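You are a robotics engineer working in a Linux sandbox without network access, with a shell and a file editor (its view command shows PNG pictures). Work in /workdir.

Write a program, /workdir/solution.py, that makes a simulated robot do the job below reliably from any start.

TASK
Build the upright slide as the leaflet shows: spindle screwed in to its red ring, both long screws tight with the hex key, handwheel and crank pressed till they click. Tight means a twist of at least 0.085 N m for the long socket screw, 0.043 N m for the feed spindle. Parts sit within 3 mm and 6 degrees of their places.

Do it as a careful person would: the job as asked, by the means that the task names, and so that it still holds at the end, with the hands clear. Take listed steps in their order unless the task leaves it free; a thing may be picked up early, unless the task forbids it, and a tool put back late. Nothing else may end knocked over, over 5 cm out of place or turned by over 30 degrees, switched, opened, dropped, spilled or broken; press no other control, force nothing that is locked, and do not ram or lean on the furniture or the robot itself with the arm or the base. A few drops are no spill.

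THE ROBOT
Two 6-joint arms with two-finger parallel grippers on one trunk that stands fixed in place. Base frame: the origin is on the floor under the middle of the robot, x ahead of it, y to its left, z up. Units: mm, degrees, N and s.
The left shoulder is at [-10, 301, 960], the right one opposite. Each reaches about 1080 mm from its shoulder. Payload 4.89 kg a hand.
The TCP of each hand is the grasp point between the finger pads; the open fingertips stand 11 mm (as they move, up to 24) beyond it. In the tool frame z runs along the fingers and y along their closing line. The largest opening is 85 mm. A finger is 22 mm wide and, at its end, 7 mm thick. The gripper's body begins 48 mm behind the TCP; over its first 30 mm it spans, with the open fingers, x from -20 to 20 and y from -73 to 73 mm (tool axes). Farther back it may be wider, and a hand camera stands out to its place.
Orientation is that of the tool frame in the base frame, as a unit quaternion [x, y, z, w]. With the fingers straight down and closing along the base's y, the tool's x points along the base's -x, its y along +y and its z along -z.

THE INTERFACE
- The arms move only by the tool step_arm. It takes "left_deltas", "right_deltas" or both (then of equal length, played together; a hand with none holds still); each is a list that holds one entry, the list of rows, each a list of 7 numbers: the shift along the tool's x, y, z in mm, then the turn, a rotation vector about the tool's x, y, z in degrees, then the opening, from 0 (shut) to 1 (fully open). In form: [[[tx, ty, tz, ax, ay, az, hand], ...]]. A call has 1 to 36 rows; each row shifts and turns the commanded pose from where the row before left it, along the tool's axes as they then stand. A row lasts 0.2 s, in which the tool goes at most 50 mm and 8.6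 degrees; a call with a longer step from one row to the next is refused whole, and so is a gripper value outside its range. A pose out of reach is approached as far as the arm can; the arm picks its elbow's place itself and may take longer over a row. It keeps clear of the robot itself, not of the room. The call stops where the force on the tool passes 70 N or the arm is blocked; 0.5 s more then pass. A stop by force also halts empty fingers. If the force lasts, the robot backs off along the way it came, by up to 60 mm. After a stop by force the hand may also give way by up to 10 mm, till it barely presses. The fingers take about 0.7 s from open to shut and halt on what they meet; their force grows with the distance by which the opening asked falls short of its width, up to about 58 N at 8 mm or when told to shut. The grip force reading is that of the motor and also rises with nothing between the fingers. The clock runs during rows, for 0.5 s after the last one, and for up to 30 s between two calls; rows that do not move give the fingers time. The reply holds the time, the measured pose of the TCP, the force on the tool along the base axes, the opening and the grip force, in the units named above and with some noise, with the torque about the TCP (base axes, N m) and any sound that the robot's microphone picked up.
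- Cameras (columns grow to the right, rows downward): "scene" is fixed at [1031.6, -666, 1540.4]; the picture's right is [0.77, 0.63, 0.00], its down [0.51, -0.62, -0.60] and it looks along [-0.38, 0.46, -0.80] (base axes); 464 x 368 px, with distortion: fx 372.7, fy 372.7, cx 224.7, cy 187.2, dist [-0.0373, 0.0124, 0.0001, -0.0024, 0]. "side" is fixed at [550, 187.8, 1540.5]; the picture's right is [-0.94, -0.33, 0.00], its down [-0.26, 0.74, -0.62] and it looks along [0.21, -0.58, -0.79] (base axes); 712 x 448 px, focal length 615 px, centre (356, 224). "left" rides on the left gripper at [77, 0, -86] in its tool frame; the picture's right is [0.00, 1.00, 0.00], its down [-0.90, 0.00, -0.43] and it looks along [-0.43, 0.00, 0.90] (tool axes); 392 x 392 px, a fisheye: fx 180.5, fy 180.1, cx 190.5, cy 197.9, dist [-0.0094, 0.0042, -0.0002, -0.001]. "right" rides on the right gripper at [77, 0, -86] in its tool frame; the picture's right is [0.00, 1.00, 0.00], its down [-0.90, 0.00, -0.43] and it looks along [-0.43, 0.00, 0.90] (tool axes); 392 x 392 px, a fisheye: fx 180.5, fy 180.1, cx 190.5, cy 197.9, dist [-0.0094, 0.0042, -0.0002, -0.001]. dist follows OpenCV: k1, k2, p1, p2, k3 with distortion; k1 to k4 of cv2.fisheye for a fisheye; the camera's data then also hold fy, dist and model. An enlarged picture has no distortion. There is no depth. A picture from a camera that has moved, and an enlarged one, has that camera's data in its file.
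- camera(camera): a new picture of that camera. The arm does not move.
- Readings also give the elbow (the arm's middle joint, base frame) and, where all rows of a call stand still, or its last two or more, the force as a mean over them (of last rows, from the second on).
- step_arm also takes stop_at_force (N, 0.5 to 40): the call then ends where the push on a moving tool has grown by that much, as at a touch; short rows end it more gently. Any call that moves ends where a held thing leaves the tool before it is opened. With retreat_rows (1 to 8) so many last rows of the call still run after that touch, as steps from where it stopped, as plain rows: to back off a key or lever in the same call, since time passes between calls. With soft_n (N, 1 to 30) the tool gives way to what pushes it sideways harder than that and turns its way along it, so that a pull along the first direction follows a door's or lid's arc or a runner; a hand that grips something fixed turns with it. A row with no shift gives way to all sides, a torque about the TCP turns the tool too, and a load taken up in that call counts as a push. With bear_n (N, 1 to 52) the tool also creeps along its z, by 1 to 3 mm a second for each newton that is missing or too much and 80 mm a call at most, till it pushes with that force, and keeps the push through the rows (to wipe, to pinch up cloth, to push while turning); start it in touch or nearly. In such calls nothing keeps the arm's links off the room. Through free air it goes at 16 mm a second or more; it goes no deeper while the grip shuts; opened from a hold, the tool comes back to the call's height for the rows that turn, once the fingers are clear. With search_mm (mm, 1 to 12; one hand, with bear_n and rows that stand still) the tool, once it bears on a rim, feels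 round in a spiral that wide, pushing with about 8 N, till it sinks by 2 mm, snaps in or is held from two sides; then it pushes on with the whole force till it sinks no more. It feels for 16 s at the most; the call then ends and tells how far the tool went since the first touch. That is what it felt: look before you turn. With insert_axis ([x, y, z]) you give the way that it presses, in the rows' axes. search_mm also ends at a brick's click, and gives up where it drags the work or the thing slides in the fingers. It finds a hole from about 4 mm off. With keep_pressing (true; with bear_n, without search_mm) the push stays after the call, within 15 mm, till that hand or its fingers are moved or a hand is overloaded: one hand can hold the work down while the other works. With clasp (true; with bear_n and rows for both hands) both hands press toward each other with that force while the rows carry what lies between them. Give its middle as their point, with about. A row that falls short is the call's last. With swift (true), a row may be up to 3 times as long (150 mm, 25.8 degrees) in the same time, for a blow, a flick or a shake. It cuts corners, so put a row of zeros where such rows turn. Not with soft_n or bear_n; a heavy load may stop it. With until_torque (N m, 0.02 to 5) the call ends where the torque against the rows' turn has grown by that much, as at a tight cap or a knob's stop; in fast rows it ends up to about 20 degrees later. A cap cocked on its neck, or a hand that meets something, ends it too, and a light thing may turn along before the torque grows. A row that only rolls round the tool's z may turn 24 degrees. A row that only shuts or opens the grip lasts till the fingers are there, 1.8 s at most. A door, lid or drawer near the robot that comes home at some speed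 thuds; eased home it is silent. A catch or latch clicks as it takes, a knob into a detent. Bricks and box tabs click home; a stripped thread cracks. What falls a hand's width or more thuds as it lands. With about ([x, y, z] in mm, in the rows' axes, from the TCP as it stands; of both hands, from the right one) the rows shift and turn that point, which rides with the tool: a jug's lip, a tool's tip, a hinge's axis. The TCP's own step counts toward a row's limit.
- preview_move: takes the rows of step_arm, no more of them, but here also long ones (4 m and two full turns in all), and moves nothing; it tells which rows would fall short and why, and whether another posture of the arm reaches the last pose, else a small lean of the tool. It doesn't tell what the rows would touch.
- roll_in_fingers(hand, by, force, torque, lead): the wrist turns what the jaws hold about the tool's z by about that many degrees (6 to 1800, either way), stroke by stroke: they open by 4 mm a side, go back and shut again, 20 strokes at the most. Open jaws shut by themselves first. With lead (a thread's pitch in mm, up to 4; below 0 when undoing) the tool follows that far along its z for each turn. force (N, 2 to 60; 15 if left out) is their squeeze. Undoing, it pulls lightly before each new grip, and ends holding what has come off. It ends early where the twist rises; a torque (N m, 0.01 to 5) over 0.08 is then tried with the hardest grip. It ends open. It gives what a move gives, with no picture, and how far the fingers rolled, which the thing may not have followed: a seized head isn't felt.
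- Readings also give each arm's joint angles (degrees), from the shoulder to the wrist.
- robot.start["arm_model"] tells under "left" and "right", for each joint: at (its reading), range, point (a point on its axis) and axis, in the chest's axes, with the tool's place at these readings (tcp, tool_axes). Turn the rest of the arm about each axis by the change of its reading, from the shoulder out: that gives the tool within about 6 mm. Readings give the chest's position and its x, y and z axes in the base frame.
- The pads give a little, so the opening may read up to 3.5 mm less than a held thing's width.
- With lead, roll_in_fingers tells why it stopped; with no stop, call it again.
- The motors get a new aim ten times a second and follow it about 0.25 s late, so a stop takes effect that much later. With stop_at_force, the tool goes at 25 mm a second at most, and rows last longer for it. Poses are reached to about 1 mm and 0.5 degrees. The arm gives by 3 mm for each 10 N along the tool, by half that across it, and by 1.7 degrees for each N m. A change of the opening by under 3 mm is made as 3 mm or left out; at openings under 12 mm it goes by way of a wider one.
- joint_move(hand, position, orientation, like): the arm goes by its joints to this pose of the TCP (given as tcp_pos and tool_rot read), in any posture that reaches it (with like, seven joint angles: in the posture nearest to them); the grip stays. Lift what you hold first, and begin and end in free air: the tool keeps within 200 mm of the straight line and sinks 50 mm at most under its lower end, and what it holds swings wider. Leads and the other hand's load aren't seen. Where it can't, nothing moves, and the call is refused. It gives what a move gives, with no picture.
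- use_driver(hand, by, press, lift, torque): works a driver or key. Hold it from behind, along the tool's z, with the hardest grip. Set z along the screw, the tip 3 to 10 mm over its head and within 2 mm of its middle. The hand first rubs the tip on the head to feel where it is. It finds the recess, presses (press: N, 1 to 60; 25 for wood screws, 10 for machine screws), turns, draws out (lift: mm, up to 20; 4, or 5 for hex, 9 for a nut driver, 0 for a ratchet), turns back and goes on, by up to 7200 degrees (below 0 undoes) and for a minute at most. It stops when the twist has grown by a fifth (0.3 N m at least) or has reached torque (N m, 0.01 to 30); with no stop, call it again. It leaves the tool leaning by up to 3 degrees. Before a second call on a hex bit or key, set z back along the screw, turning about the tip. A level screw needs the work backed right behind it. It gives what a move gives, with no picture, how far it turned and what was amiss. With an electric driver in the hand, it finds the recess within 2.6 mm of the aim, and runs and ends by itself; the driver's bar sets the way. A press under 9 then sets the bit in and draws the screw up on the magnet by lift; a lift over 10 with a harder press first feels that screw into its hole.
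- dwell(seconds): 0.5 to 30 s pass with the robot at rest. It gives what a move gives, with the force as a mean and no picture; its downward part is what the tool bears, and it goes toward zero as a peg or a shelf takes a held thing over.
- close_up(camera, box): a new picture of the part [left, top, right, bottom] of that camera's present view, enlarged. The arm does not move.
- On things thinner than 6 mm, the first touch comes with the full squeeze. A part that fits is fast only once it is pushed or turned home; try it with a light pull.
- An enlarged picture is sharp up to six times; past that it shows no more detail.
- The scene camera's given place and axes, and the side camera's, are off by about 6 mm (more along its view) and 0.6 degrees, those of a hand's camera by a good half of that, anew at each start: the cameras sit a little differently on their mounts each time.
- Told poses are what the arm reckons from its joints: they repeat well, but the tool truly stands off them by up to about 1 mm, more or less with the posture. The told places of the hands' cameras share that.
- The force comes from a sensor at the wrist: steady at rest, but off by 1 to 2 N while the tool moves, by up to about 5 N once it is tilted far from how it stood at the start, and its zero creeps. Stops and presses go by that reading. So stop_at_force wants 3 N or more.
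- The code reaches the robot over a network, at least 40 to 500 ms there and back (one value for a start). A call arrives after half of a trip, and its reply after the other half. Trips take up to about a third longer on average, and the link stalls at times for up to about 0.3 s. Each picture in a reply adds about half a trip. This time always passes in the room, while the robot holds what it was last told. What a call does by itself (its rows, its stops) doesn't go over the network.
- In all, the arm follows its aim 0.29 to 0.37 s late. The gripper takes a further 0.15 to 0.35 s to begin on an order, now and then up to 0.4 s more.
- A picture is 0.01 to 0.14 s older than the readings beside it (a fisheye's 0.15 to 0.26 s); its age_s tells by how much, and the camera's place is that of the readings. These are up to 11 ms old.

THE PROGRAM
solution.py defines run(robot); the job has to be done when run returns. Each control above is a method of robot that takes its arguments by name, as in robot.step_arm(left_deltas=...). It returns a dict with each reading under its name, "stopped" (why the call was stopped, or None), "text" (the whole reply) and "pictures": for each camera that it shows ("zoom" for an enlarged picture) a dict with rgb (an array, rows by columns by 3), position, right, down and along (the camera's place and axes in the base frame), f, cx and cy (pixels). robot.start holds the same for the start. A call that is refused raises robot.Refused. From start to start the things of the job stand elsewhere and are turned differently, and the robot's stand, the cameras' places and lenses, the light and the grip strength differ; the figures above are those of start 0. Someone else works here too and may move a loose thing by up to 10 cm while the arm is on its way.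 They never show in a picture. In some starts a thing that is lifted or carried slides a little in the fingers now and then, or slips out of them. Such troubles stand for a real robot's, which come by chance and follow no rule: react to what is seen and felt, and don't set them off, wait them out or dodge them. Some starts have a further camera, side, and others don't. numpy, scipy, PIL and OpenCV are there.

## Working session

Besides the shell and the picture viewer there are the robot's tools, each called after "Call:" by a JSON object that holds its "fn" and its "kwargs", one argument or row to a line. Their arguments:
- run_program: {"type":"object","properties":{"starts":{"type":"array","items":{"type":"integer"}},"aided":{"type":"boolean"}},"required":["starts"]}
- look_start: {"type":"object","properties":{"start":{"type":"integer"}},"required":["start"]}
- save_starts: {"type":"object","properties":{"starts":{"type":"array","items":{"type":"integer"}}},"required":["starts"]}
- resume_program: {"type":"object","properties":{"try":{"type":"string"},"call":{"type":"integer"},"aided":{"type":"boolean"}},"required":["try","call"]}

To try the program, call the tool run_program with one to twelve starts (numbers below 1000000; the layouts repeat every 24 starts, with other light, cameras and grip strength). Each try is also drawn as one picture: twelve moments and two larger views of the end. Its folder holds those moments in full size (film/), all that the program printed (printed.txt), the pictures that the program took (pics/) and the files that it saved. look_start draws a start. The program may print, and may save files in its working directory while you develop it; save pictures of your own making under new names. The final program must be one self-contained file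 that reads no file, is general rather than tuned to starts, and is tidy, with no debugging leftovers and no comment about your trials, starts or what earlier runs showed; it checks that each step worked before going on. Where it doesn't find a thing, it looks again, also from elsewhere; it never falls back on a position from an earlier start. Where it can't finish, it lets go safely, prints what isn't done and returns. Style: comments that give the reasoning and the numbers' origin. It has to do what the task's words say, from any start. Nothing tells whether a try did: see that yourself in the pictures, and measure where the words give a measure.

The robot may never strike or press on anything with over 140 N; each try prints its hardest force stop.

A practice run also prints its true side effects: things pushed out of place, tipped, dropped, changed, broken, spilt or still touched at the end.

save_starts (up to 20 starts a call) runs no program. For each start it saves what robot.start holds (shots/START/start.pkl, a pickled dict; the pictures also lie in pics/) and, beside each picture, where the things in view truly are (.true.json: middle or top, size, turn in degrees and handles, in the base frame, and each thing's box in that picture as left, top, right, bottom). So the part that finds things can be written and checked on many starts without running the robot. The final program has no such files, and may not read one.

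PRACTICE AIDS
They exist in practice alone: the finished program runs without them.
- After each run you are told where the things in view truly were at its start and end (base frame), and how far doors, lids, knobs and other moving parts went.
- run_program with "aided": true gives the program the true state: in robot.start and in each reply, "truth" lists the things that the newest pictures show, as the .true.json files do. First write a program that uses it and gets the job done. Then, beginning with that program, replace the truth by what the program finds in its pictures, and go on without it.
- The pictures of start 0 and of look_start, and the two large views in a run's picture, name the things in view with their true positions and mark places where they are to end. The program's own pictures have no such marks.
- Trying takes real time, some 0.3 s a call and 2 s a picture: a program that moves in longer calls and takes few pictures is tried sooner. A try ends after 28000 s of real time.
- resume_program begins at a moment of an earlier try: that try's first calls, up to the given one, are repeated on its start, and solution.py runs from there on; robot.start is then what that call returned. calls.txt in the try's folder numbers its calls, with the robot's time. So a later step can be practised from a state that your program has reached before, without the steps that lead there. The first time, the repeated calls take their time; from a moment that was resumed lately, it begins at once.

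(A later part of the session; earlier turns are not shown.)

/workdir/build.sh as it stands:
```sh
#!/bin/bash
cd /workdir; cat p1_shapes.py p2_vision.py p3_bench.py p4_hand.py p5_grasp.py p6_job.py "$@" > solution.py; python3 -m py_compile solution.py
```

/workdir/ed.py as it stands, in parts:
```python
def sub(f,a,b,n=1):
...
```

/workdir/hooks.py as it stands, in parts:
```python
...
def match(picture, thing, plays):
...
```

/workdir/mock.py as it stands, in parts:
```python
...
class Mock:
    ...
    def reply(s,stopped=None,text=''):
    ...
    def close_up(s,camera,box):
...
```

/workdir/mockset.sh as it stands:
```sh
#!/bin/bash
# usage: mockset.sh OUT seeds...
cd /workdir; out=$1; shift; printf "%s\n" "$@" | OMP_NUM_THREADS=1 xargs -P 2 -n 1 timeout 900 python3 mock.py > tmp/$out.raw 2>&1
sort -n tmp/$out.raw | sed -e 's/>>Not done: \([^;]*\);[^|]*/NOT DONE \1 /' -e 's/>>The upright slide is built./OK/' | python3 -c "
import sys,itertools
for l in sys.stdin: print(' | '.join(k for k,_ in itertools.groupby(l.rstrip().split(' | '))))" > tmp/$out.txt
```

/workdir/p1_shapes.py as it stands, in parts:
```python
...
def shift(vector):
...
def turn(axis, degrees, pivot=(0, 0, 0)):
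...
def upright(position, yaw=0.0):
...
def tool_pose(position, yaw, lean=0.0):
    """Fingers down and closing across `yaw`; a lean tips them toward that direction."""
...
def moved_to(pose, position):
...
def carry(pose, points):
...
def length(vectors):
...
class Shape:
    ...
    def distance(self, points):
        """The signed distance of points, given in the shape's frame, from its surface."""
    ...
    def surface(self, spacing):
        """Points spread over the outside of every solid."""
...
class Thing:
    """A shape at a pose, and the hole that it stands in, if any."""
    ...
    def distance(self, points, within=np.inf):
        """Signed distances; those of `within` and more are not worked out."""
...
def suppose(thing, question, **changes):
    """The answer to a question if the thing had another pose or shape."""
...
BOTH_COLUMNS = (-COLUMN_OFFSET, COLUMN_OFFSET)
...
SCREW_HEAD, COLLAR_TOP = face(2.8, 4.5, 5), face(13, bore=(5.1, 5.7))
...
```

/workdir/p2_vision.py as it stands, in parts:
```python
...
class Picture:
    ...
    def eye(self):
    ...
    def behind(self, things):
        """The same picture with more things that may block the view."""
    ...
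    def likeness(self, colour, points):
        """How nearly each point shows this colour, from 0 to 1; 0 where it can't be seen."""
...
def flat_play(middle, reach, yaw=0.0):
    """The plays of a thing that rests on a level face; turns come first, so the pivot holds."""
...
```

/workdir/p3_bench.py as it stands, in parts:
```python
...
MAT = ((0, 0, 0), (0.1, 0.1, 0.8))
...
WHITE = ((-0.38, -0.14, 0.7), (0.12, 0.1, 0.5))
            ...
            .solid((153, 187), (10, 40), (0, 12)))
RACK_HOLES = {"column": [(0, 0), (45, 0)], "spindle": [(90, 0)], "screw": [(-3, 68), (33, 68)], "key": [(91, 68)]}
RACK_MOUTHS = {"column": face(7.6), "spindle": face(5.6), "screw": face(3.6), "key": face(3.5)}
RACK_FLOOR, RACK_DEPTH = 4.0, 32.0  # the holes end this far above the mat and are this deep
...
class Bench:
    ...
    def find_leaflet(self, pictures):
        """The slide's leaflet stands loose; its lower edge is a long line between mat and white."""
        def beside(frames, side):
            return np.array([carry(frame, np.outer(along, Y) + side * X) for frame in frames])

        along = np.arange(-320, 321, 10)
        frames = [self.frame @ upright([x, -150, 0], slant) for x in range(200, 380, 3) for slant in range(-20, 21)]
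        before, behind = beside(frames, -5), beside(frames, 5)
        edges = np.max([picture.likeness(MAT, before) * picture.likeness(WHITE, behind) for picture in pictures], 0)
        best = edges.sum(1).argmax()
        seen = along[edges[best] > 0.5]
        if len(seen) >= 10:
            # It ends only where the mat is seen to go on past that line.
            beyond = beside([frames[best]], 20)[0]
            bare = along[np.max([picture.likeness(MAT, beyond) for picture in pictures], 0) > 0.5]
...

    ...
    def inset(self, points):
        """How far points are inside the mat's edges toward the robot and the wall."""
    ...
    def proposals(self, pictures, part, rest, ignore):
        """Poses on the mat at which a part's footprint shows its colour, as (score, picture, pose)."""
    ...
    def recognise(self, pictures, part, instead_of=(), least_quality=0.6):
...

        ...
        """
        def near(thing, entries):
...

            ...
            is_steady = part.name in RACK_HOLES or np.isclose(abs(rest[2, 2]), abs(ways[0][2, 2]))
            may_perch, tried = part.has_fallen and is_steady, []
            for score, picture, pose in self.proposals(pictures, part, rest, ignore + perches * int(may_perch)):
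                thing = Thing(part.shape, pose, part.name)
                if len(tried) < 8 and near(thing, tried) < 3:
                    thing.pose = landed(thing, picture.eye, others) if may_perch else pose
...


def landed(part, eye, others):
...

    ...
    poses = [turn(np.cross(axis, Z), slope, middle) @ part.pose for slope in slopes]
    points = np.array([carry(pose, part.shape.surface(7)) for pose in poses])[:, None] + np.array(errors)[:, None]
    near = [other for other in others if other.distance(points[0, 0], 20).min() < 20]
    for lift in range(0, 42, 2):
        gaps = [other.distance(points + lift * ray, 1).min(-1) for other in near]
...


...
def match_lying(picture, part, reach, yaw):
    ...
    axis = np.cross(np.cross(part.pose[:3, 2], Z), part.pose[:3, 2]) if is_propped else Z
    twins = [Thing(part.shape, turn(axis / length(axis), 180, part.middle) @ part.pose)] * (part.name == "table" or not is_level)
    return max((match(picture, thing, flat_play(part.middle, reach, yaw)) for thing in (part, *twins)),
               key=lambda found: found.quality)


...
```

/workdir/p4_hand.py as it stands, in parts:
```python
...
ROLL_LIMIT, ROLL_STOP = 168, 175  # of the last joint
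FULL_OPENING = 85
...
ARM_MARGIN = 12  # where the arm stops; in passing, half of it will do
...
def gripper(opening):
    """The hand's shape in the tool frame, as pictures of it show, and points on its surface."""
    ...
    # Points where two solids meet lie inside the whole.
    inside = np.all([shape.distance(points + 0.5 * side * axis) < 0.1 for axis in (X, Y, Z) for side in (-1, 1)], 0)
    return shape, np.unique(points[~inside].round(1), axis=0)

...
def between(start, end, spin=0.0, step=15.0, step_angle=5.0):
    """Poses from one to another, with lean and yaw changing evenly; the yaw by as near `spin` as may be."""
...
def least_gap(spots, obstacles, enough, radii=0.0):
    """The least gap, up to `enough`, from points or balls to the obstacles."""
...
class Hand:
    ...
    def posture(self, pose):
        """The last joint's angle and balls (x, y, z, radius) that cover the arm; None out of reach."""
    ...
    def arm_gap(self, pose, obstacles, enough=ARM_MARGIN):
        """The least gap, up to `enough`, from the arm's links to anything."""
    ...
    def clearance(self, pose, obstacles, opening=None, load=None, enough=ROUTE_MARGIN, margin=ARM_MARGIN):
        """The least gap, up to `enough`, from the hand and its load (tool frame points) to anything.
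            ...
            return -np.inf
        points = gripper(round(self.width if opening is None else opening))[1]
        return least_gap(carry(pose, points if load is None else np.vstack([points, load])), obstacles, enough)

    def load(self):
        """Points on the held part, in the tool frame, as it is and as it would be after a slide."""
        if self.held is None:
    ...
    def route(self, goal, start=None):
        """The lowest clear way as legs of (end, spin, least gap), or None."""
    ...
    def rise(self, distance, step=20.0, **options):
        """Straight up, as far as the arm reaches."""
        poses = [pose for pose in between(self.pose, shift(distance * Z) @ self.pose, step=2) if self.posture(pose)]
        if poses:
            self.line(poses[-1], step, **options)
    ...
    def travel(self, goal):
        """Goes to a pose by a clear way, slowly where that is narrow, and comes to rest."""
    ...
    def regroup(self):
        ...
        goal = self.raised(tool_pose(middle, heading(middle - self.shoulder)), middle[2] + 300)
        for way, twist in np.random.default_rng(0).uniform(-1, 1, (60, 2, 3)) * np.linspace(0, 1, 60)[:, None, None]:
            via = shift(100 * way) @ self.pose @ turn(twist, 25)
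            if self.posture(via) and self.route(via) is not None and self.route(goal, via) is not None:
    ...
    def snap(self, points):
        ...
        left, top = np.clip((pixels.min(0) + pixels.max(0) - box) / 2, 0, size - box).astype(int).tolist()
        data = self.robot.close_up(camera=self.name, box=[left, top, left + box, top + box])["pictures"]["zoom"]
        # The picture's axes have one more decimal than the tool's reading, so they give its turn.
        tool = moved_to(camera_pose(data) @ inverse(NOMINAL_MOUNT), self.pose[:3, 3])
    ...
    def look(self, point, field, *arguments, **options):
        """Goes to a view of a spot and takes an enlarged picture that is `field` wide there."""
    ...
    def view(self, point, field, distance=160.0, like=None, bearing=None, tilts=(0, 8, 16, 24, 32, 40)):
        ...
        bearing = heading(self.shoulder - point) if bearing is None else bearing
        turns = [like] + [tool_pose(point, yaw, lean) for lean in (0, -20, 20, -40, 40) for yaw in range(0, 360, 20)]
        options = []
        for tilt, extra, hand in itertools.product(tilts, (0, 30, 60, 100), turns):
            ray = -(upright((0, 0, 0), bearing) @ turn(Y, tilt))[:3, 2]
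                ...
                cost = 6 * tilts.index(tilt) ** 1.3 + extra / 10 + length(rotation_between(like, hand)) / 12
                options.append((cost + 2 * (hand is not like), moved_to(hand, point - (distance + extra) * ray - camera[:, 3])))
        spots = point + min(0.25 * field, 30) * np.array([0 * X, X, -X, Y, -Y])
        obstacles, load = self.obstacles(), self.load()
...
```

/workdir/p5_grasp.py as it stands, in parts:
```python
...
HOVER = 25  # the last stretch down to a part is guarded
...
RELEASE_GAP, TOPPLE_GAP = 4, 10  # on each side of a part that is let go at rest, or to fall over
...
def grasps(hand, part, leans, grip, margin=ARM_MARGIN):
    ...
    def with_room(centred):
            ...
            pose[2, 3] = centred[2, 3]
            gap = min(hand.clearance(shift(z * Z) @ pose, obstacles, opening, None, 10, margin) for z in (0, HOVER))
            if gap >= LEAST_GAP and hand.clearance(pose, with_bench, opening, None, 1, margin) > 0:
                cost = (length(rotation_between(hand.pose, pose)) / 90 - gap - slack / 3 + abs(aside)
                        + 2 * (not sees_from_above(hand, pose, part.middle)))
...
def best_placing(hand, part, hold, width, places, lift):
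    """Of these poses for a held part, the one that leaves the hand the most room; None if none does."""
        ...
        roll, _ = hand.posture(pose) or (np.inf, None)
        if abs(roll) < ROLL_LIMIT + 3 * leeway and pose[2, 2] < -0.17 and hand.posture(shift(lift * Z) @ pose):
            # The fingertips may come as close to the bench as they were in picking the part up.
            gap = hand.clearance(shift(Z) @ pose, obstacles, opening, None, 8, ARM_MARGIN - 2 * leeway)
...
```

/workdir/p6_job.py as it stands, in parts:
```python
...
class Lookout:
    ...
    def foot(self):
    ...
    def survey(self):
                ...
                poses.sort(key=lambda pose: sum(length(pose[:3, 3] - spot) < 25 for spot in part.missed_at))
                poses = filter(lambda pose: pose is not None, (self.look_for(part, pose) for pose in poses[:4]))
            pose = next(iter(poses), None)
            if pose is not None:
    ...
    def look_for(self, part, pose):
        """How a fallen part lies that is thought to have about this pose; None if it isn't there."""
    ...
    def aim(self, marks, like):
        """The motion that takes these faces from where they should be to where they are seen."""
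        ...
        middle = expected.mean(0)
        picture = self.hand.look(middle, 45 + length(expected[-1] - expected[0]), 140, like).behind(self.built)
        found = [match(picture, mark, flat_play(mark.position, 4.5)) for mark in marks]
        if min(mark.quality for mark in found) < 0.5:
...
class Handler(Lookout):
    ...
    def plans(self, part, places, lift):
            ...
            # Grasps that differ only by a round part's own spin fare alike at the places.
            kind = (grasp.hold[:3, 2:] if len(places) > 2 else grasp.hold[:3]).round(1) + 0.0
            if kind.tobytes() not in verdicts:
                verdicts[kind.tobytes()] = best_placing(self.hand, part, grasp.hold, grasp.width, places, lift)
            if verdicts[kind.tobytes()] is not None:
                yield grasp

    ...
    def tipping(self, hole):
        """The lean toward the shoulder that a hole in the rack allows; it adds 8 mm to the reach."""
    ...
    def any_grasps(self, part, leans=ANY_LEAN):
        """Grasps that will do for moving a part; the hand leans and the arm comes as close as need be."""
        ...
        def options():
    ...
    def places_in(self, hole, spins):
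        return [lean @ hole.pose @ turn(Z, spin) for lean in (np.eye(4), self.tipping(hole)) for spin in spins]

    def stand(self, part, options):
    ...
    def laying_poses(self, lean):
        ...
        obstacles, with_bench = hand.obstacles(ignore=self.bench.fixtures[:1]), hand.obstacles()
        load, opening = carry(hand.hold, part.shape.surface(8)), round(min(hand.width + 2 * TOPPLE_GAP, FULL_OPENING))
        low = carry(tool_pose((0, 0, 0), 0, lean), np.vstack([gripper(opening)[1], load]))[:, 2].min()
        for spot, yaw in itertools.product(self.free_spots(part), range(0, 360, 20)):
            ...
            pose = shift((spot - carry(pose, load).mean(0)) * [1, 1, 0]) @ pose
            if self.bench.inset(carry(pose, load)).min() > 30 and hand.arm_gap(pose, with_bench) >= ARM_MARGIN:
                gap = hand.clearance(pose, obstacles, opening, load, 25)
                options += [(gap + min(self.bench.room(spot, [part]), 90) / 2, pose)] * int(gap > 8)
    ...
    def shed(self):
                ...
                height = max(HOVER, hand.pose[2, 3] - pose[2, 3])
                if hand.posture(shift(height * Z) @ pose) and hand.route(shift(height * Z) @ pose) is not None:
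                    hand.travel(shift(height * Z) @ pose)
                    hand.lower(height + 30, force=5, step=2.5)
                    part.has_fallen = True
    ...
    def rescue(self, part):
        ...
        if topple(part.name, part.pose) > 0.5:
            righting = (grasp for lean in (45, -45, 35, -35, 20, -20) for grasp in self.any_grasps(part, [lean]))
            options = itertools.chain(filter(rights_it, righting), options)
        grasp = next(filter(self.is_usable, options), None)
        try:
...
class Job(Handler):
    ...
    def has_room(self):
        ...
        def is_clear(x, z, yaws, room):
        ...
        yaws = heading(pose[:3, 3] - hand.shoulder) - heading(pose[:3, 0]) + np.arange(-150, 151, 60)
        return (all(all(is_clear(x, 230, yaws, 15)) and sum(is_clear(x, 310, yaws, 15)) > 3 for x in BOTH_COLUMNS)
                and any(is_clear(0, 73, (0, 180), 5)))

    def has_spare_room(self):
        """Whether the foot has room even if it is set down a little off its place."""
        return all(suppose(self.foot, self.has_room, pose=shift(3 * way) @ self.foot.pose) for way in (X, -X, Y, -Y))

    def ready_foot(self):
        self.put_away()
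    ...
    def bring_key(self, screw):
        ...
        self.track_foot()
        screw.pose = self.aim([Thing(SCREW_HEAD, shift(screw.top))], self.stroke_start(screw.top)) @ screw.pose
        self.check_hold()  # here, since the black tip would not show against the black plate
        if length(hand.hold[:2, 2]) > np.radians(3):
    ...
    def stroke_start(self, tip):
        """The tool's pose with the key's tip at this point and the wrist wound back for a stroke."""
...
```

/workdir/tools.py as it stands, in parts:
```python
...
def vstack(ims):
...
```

```bash
cd /workdir; mkdir -p bak28; cp p[1-6]_*.py bak28/; cat > e29.py <<'E'
from ed import *
f='p3_bench.py'
sub(f,'''RACK_HOLES = {"column": [(0, 0), (45, 0)], "spindle": [(90, 0)], "screw": [(-3, 68), (33, 68)], "key": [(91, 68)]}''',
'''RACK_HOLES = {"column": [(0, 0), (45, 0)], "spindle": [(90, 0)],
              "screw": [(-3, 68), (33, 68)], "key": [(91, 68)]}''')
sub(f,'''        frames = [self.frame @ upright([x, -150, 0], slant) for x in range(200, 380, 3) for slant in range(-20, 21)]
''','''        frames = [self.frame @ upright([x, -150, 0], slant)
                  for x in range(200, 380, 3) for slant in range(-20, 21)]
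''')
sub(f,'''        edges = np.max([picture.likeness(MAT, before) * picture.likeness(WHITE, behind) for picture in pictures], 0)
''','''        edges = np.max([picture.likeness(MAT, before) * picture.likeness(WHITE, behind)
                        for picture in pictures], 0)
''')
sub(f,'''            may_perch, tried = part.has_fallen and is_steady, []
            for score, picture, pose in self.proposals(pictures, part, rest, ignore + perches * int(may_perch)):
''','''            may_perch, tried = part.has_fallen and is_steady, []
            overlooked = ignore + perches if may_perch else ignore
            for score, picture, pose in self.proposals(pictures, part, rest, overlooked):
''')
sub(f,'''    points = np.array([carry(pose, part.shape.surface(7)) for pose in poses])[:, None] + np.array(errors)[:, None]
''','''    points = np.array([carry(pose, part.shape.surface(7)) for pose in poses])
    points = points[:, None] + np.array(errors)[:, None]
''')
sub(f,'''    twins = [Thing(part.shape, turn(axis / length(axis), 180, part.middle) @ part.pose)] * (part.name == "table" or not is_level)
    return max((match(picture, thing, flat_play(part.middle, reach, yaw)) for thing in (part, *twins)),
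''','''    twin = Thing(part.shape, turn(axis / length(axis), 180, part.middle) @ part.pose)
    ways_round = [part, twin] if part.name == "table" or not is_level else [part]
    return max((match(picture, thing, flat_play(part.middle, reach, yaw)) for thing in ways_round),
''')
f='p4_hand.py'
sub(f,'''    inside = np.all([shape.distance(points + 0.5 * side * axis) < 0.1 for axis in (X, Y, Z) for side in (-1, 1)], 0)
''','''    inside = np.all([shape.distance(points + 0.5 * way) < 0.1 for way in (X, -X, Y, -Y, Z, -Z)], 0)
''')
sub(f,'''        points = gripper(round(self.width if opening is None else opening))[1]
        return least_gap(carry(pose, points if load is None else np.vstack([points, load])), obstacles, enough)
''','''        points = gripper(round(self.width if opening is None else opening))[1]
        if load is not None:
            points = np.vstack([points, load])
        return least_gap(carry(pose, points), obstacles, enough)
''')
sub(f,'''        poses = [pose for pose in between(self.pose, shift(distance * Z) @ self.pose, step=2) if self.posture(pose)]
''','''        poses = list(filter(self.posture, between(self.pose, shift(distance * Z) @ self.pose, step=2)))
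''')
sub(f,'''        for way, twist in np.random.default_rng(0).uniform(-1, 1, (60, 2, 3)) * np.linspace(0, 1, 60)[:, None, None]:
''','''        ever_wider = np.random.default_rng(0).uniform(-1, 1, (60, 2, 3)) * np.linspace(0, 1, 60)[:, None, None]
        for way, twist in ever_wider:
''')
sub(f,'''        data = self.robot.close_up(camera=self.name, box=[left, top, left + box, top + box])["pictures"]["zoom"]
''','''        reply = self.robot.close_up(camera=self.name, box=[left, top, left + box, top + box])
        data = reply["pictures"]["zoom"]
''')
sub(f,'''        turns = [like] + [tool_pose(point, yaw, lean) for lean in (0, -20, 20, -40, 40) for yaw in range(0, 360, 20)]
''','''        turns = [like] + [tool_pose(point, yaw, lean)
                          for lean in (0, -20, 20, -40, 40) for yaw in range(0, 360, 20)]
''')
sub(f,'''                options.append((cost + 2 * (hand is not like), moved_to(hand, point - (distance + extra) * ray - camera[:, 3])))
''','''                pose = moved_to(hand, point - (distance + extra) * ray - camera[:, 3])
                options.append((cost + 2 * (hand is not like), pose))
''')
f='p5_grasp.py'
sub(f,'''            gap = min(hand.clearance(shift(z * Z) @ pose, obstacles, opening, None, 10, margin) for z in (0, HOVER))
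''','''            gap = min(hand.clearance(shift(z * Z) @ pose, obstacles, opening, None, 10, margin)
                      for z in (0, HOVER))
''')
sub(f,'''        if abs(roll) < ROLL_LIMIT + 3 * leeway and pose[2, 2] < -0.17 and hand.posture(shift(lift * Z) @ pose):
''','''        points_down = pose[2, 2] < -0.17
        if abs(roll) < ROLL_LIMIT + 3 * leeway and points_down and hand.posture(shift(lift * Z) @ pose):
''')
f='p6_job.py'
sub(f,'''                poses = filter(lambda pose: pose is not None, (self.look_for(part, pose) for pose in poses[:4]))
''','''                sightings = (self.look_for(part, pose) for pose in poses[:4])
                poses = (pose for pose in sightings if pose is not None)
''')
sub(f,'''        picture = self.hand.look(middle, 45 + length(expected[-1] - expected[0]), 140, like).behind(self.built)
''','''        field = 45 + length(expected[-1] - expected[0])
        picture = self.hand.look(middle, field, 140, like).behind(self.built)
''')
sub(f,'''            kind = (grasp.hold[:3, 2:] if len(places) > 2 else grasp.hold[:3]).round(1) + 0.0
            if kind.tobytes() not in verdicts:
                verdicts[kind.tobytes()] = best_placing(self.hand, part, grasp.hold, grasp.width, places, lift)
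            if verdicts[kind.tobytes()] is not None:
''','''            kind = tuple((grasp.hold[:3, 2:] if len(places) > 2 else grasp.hold[:3]).round(1).flat)
            if kind not in verdicts:
                verdicts[kind] = best_placing(self.hand, part, grasp.hold, grasp.width, places, lift)
            if verdicts[kind] is not None:
''')
sub(f,'''        return [lean @ hole.pose @ turn(Z, spin) for lean in (np.eye(4), self.tipping(hole)) for spin in spins]
''','''        return [pose @ turn(Z, spin) for pose in (hole.pose, self.tipping(hole) @ hole.pose) for spin in spins]
''')
sub(f,'''        load, opening = carry(hand.hold, part.shape.surface(8)), round(min(hand.width + 2 * TOPPLE_GAP, FULL_OPENING))
''','''        load = carry(hand.hold, part.shape.surface(8))
        opening = round(min(hand.width + 2 * TOPPLE_GAP, FULL_OPENING))
''')
sub(f,'''            if self.bench.inset(carry(pose, load)).min() > 30 and hand.arm_gap(pose, with_bench) >= ARM_MARGIN:
''','''            is_on_mat = self.bench.inset(carry(pose, load)).min() > 30
            if is_on_mat and hand.arm_gap(pose, with_bench) >= ARM_MARGIN:
''')
sub(f,'''                if hand.posture(shift(height * Z) @ pose) and hand.route(shift(height * Z) @ pose) is not None:
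                    hand.travel(shift(height * Z) @ pose)
''','''                above = shift(height * Z) @ pose
                if hand.posture(above) and hand.route(above) is not None:
                    hand.travel(above)
''')
sub(f,'''            righting = (grasp for lean in (45, -45, 35, -35, 20, -20) for grasp in self.any_grasps(part, [lean]))
''','''            righting = (grasp for lean in (45, -45, 35, -35, 20, -20)
                        for grasp in self.any_grasps(part, [lean]))
''')
sub(f,'''        return (all(all(is_clear(x, 230, yaws, 15)) and sum(is_clear(x, 310, yaws, 15)) > 3 for x in BOTH_COLUMNS)
                and any(is_clear(0, 73, (0, 180), 5)))
''','''        # The TCP's heights over the foot's underside: at the key, at a lifted screw and at the table.
        return (all(all(is_clear(x, 230, yaws, 15)) for x in BOTH_COLUMNS)
                and all(sum(is_clear(x, 310, yaws, 15)) > 3 for x in BOTH_COLUMNS)
                and any(is_clear(0, 73, (0, 180), 5)))
''')
sub(f,'''        return all(suppose(self.foot, self.has_room, pose=shift(3 * way) @ self.foot.pose) for way in (X, -X, Y, -Y))
''','''        return all(suppose(self.foot, self.has_room, pose=shift(3 * way) @ self.foot.pose)
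                   for way in (X, -X, Y, -Y))
''')
sub(f,'''        screw.pose = self.aim([Thing(SCREW_HEAD, shift(screw.top))], self.stroke_start(screw.top)) @ screw.pose
''','''        head = Thing(SCREW_HEAD, shift(screw.top))
        screw.pose = self.aim([head], self.stroke_start(screw.top)) @ screw.pose
''')
E
python3 e29.py && ./build.sh hooks.py && awk 'length > 110 {print FILENAME": "FNR": "length}' p[1-6]_*.py; ./mockset.sh q 0 12 >/dev/null; cat tmp/q.txt
```

```text
p4_hand.py: 335: 111
p6_job.py: 472: 111
0 | L0 | OK | 433 calls 94 pics 1125s cpu 19
12 | L12 | move foot 0 | move buffer ring 25 | stand key [ 121. -374.    0.] | move thrust ring 25 | move head plate 15 | OK | 552 calls 112 pics 1384s cpu 38
```

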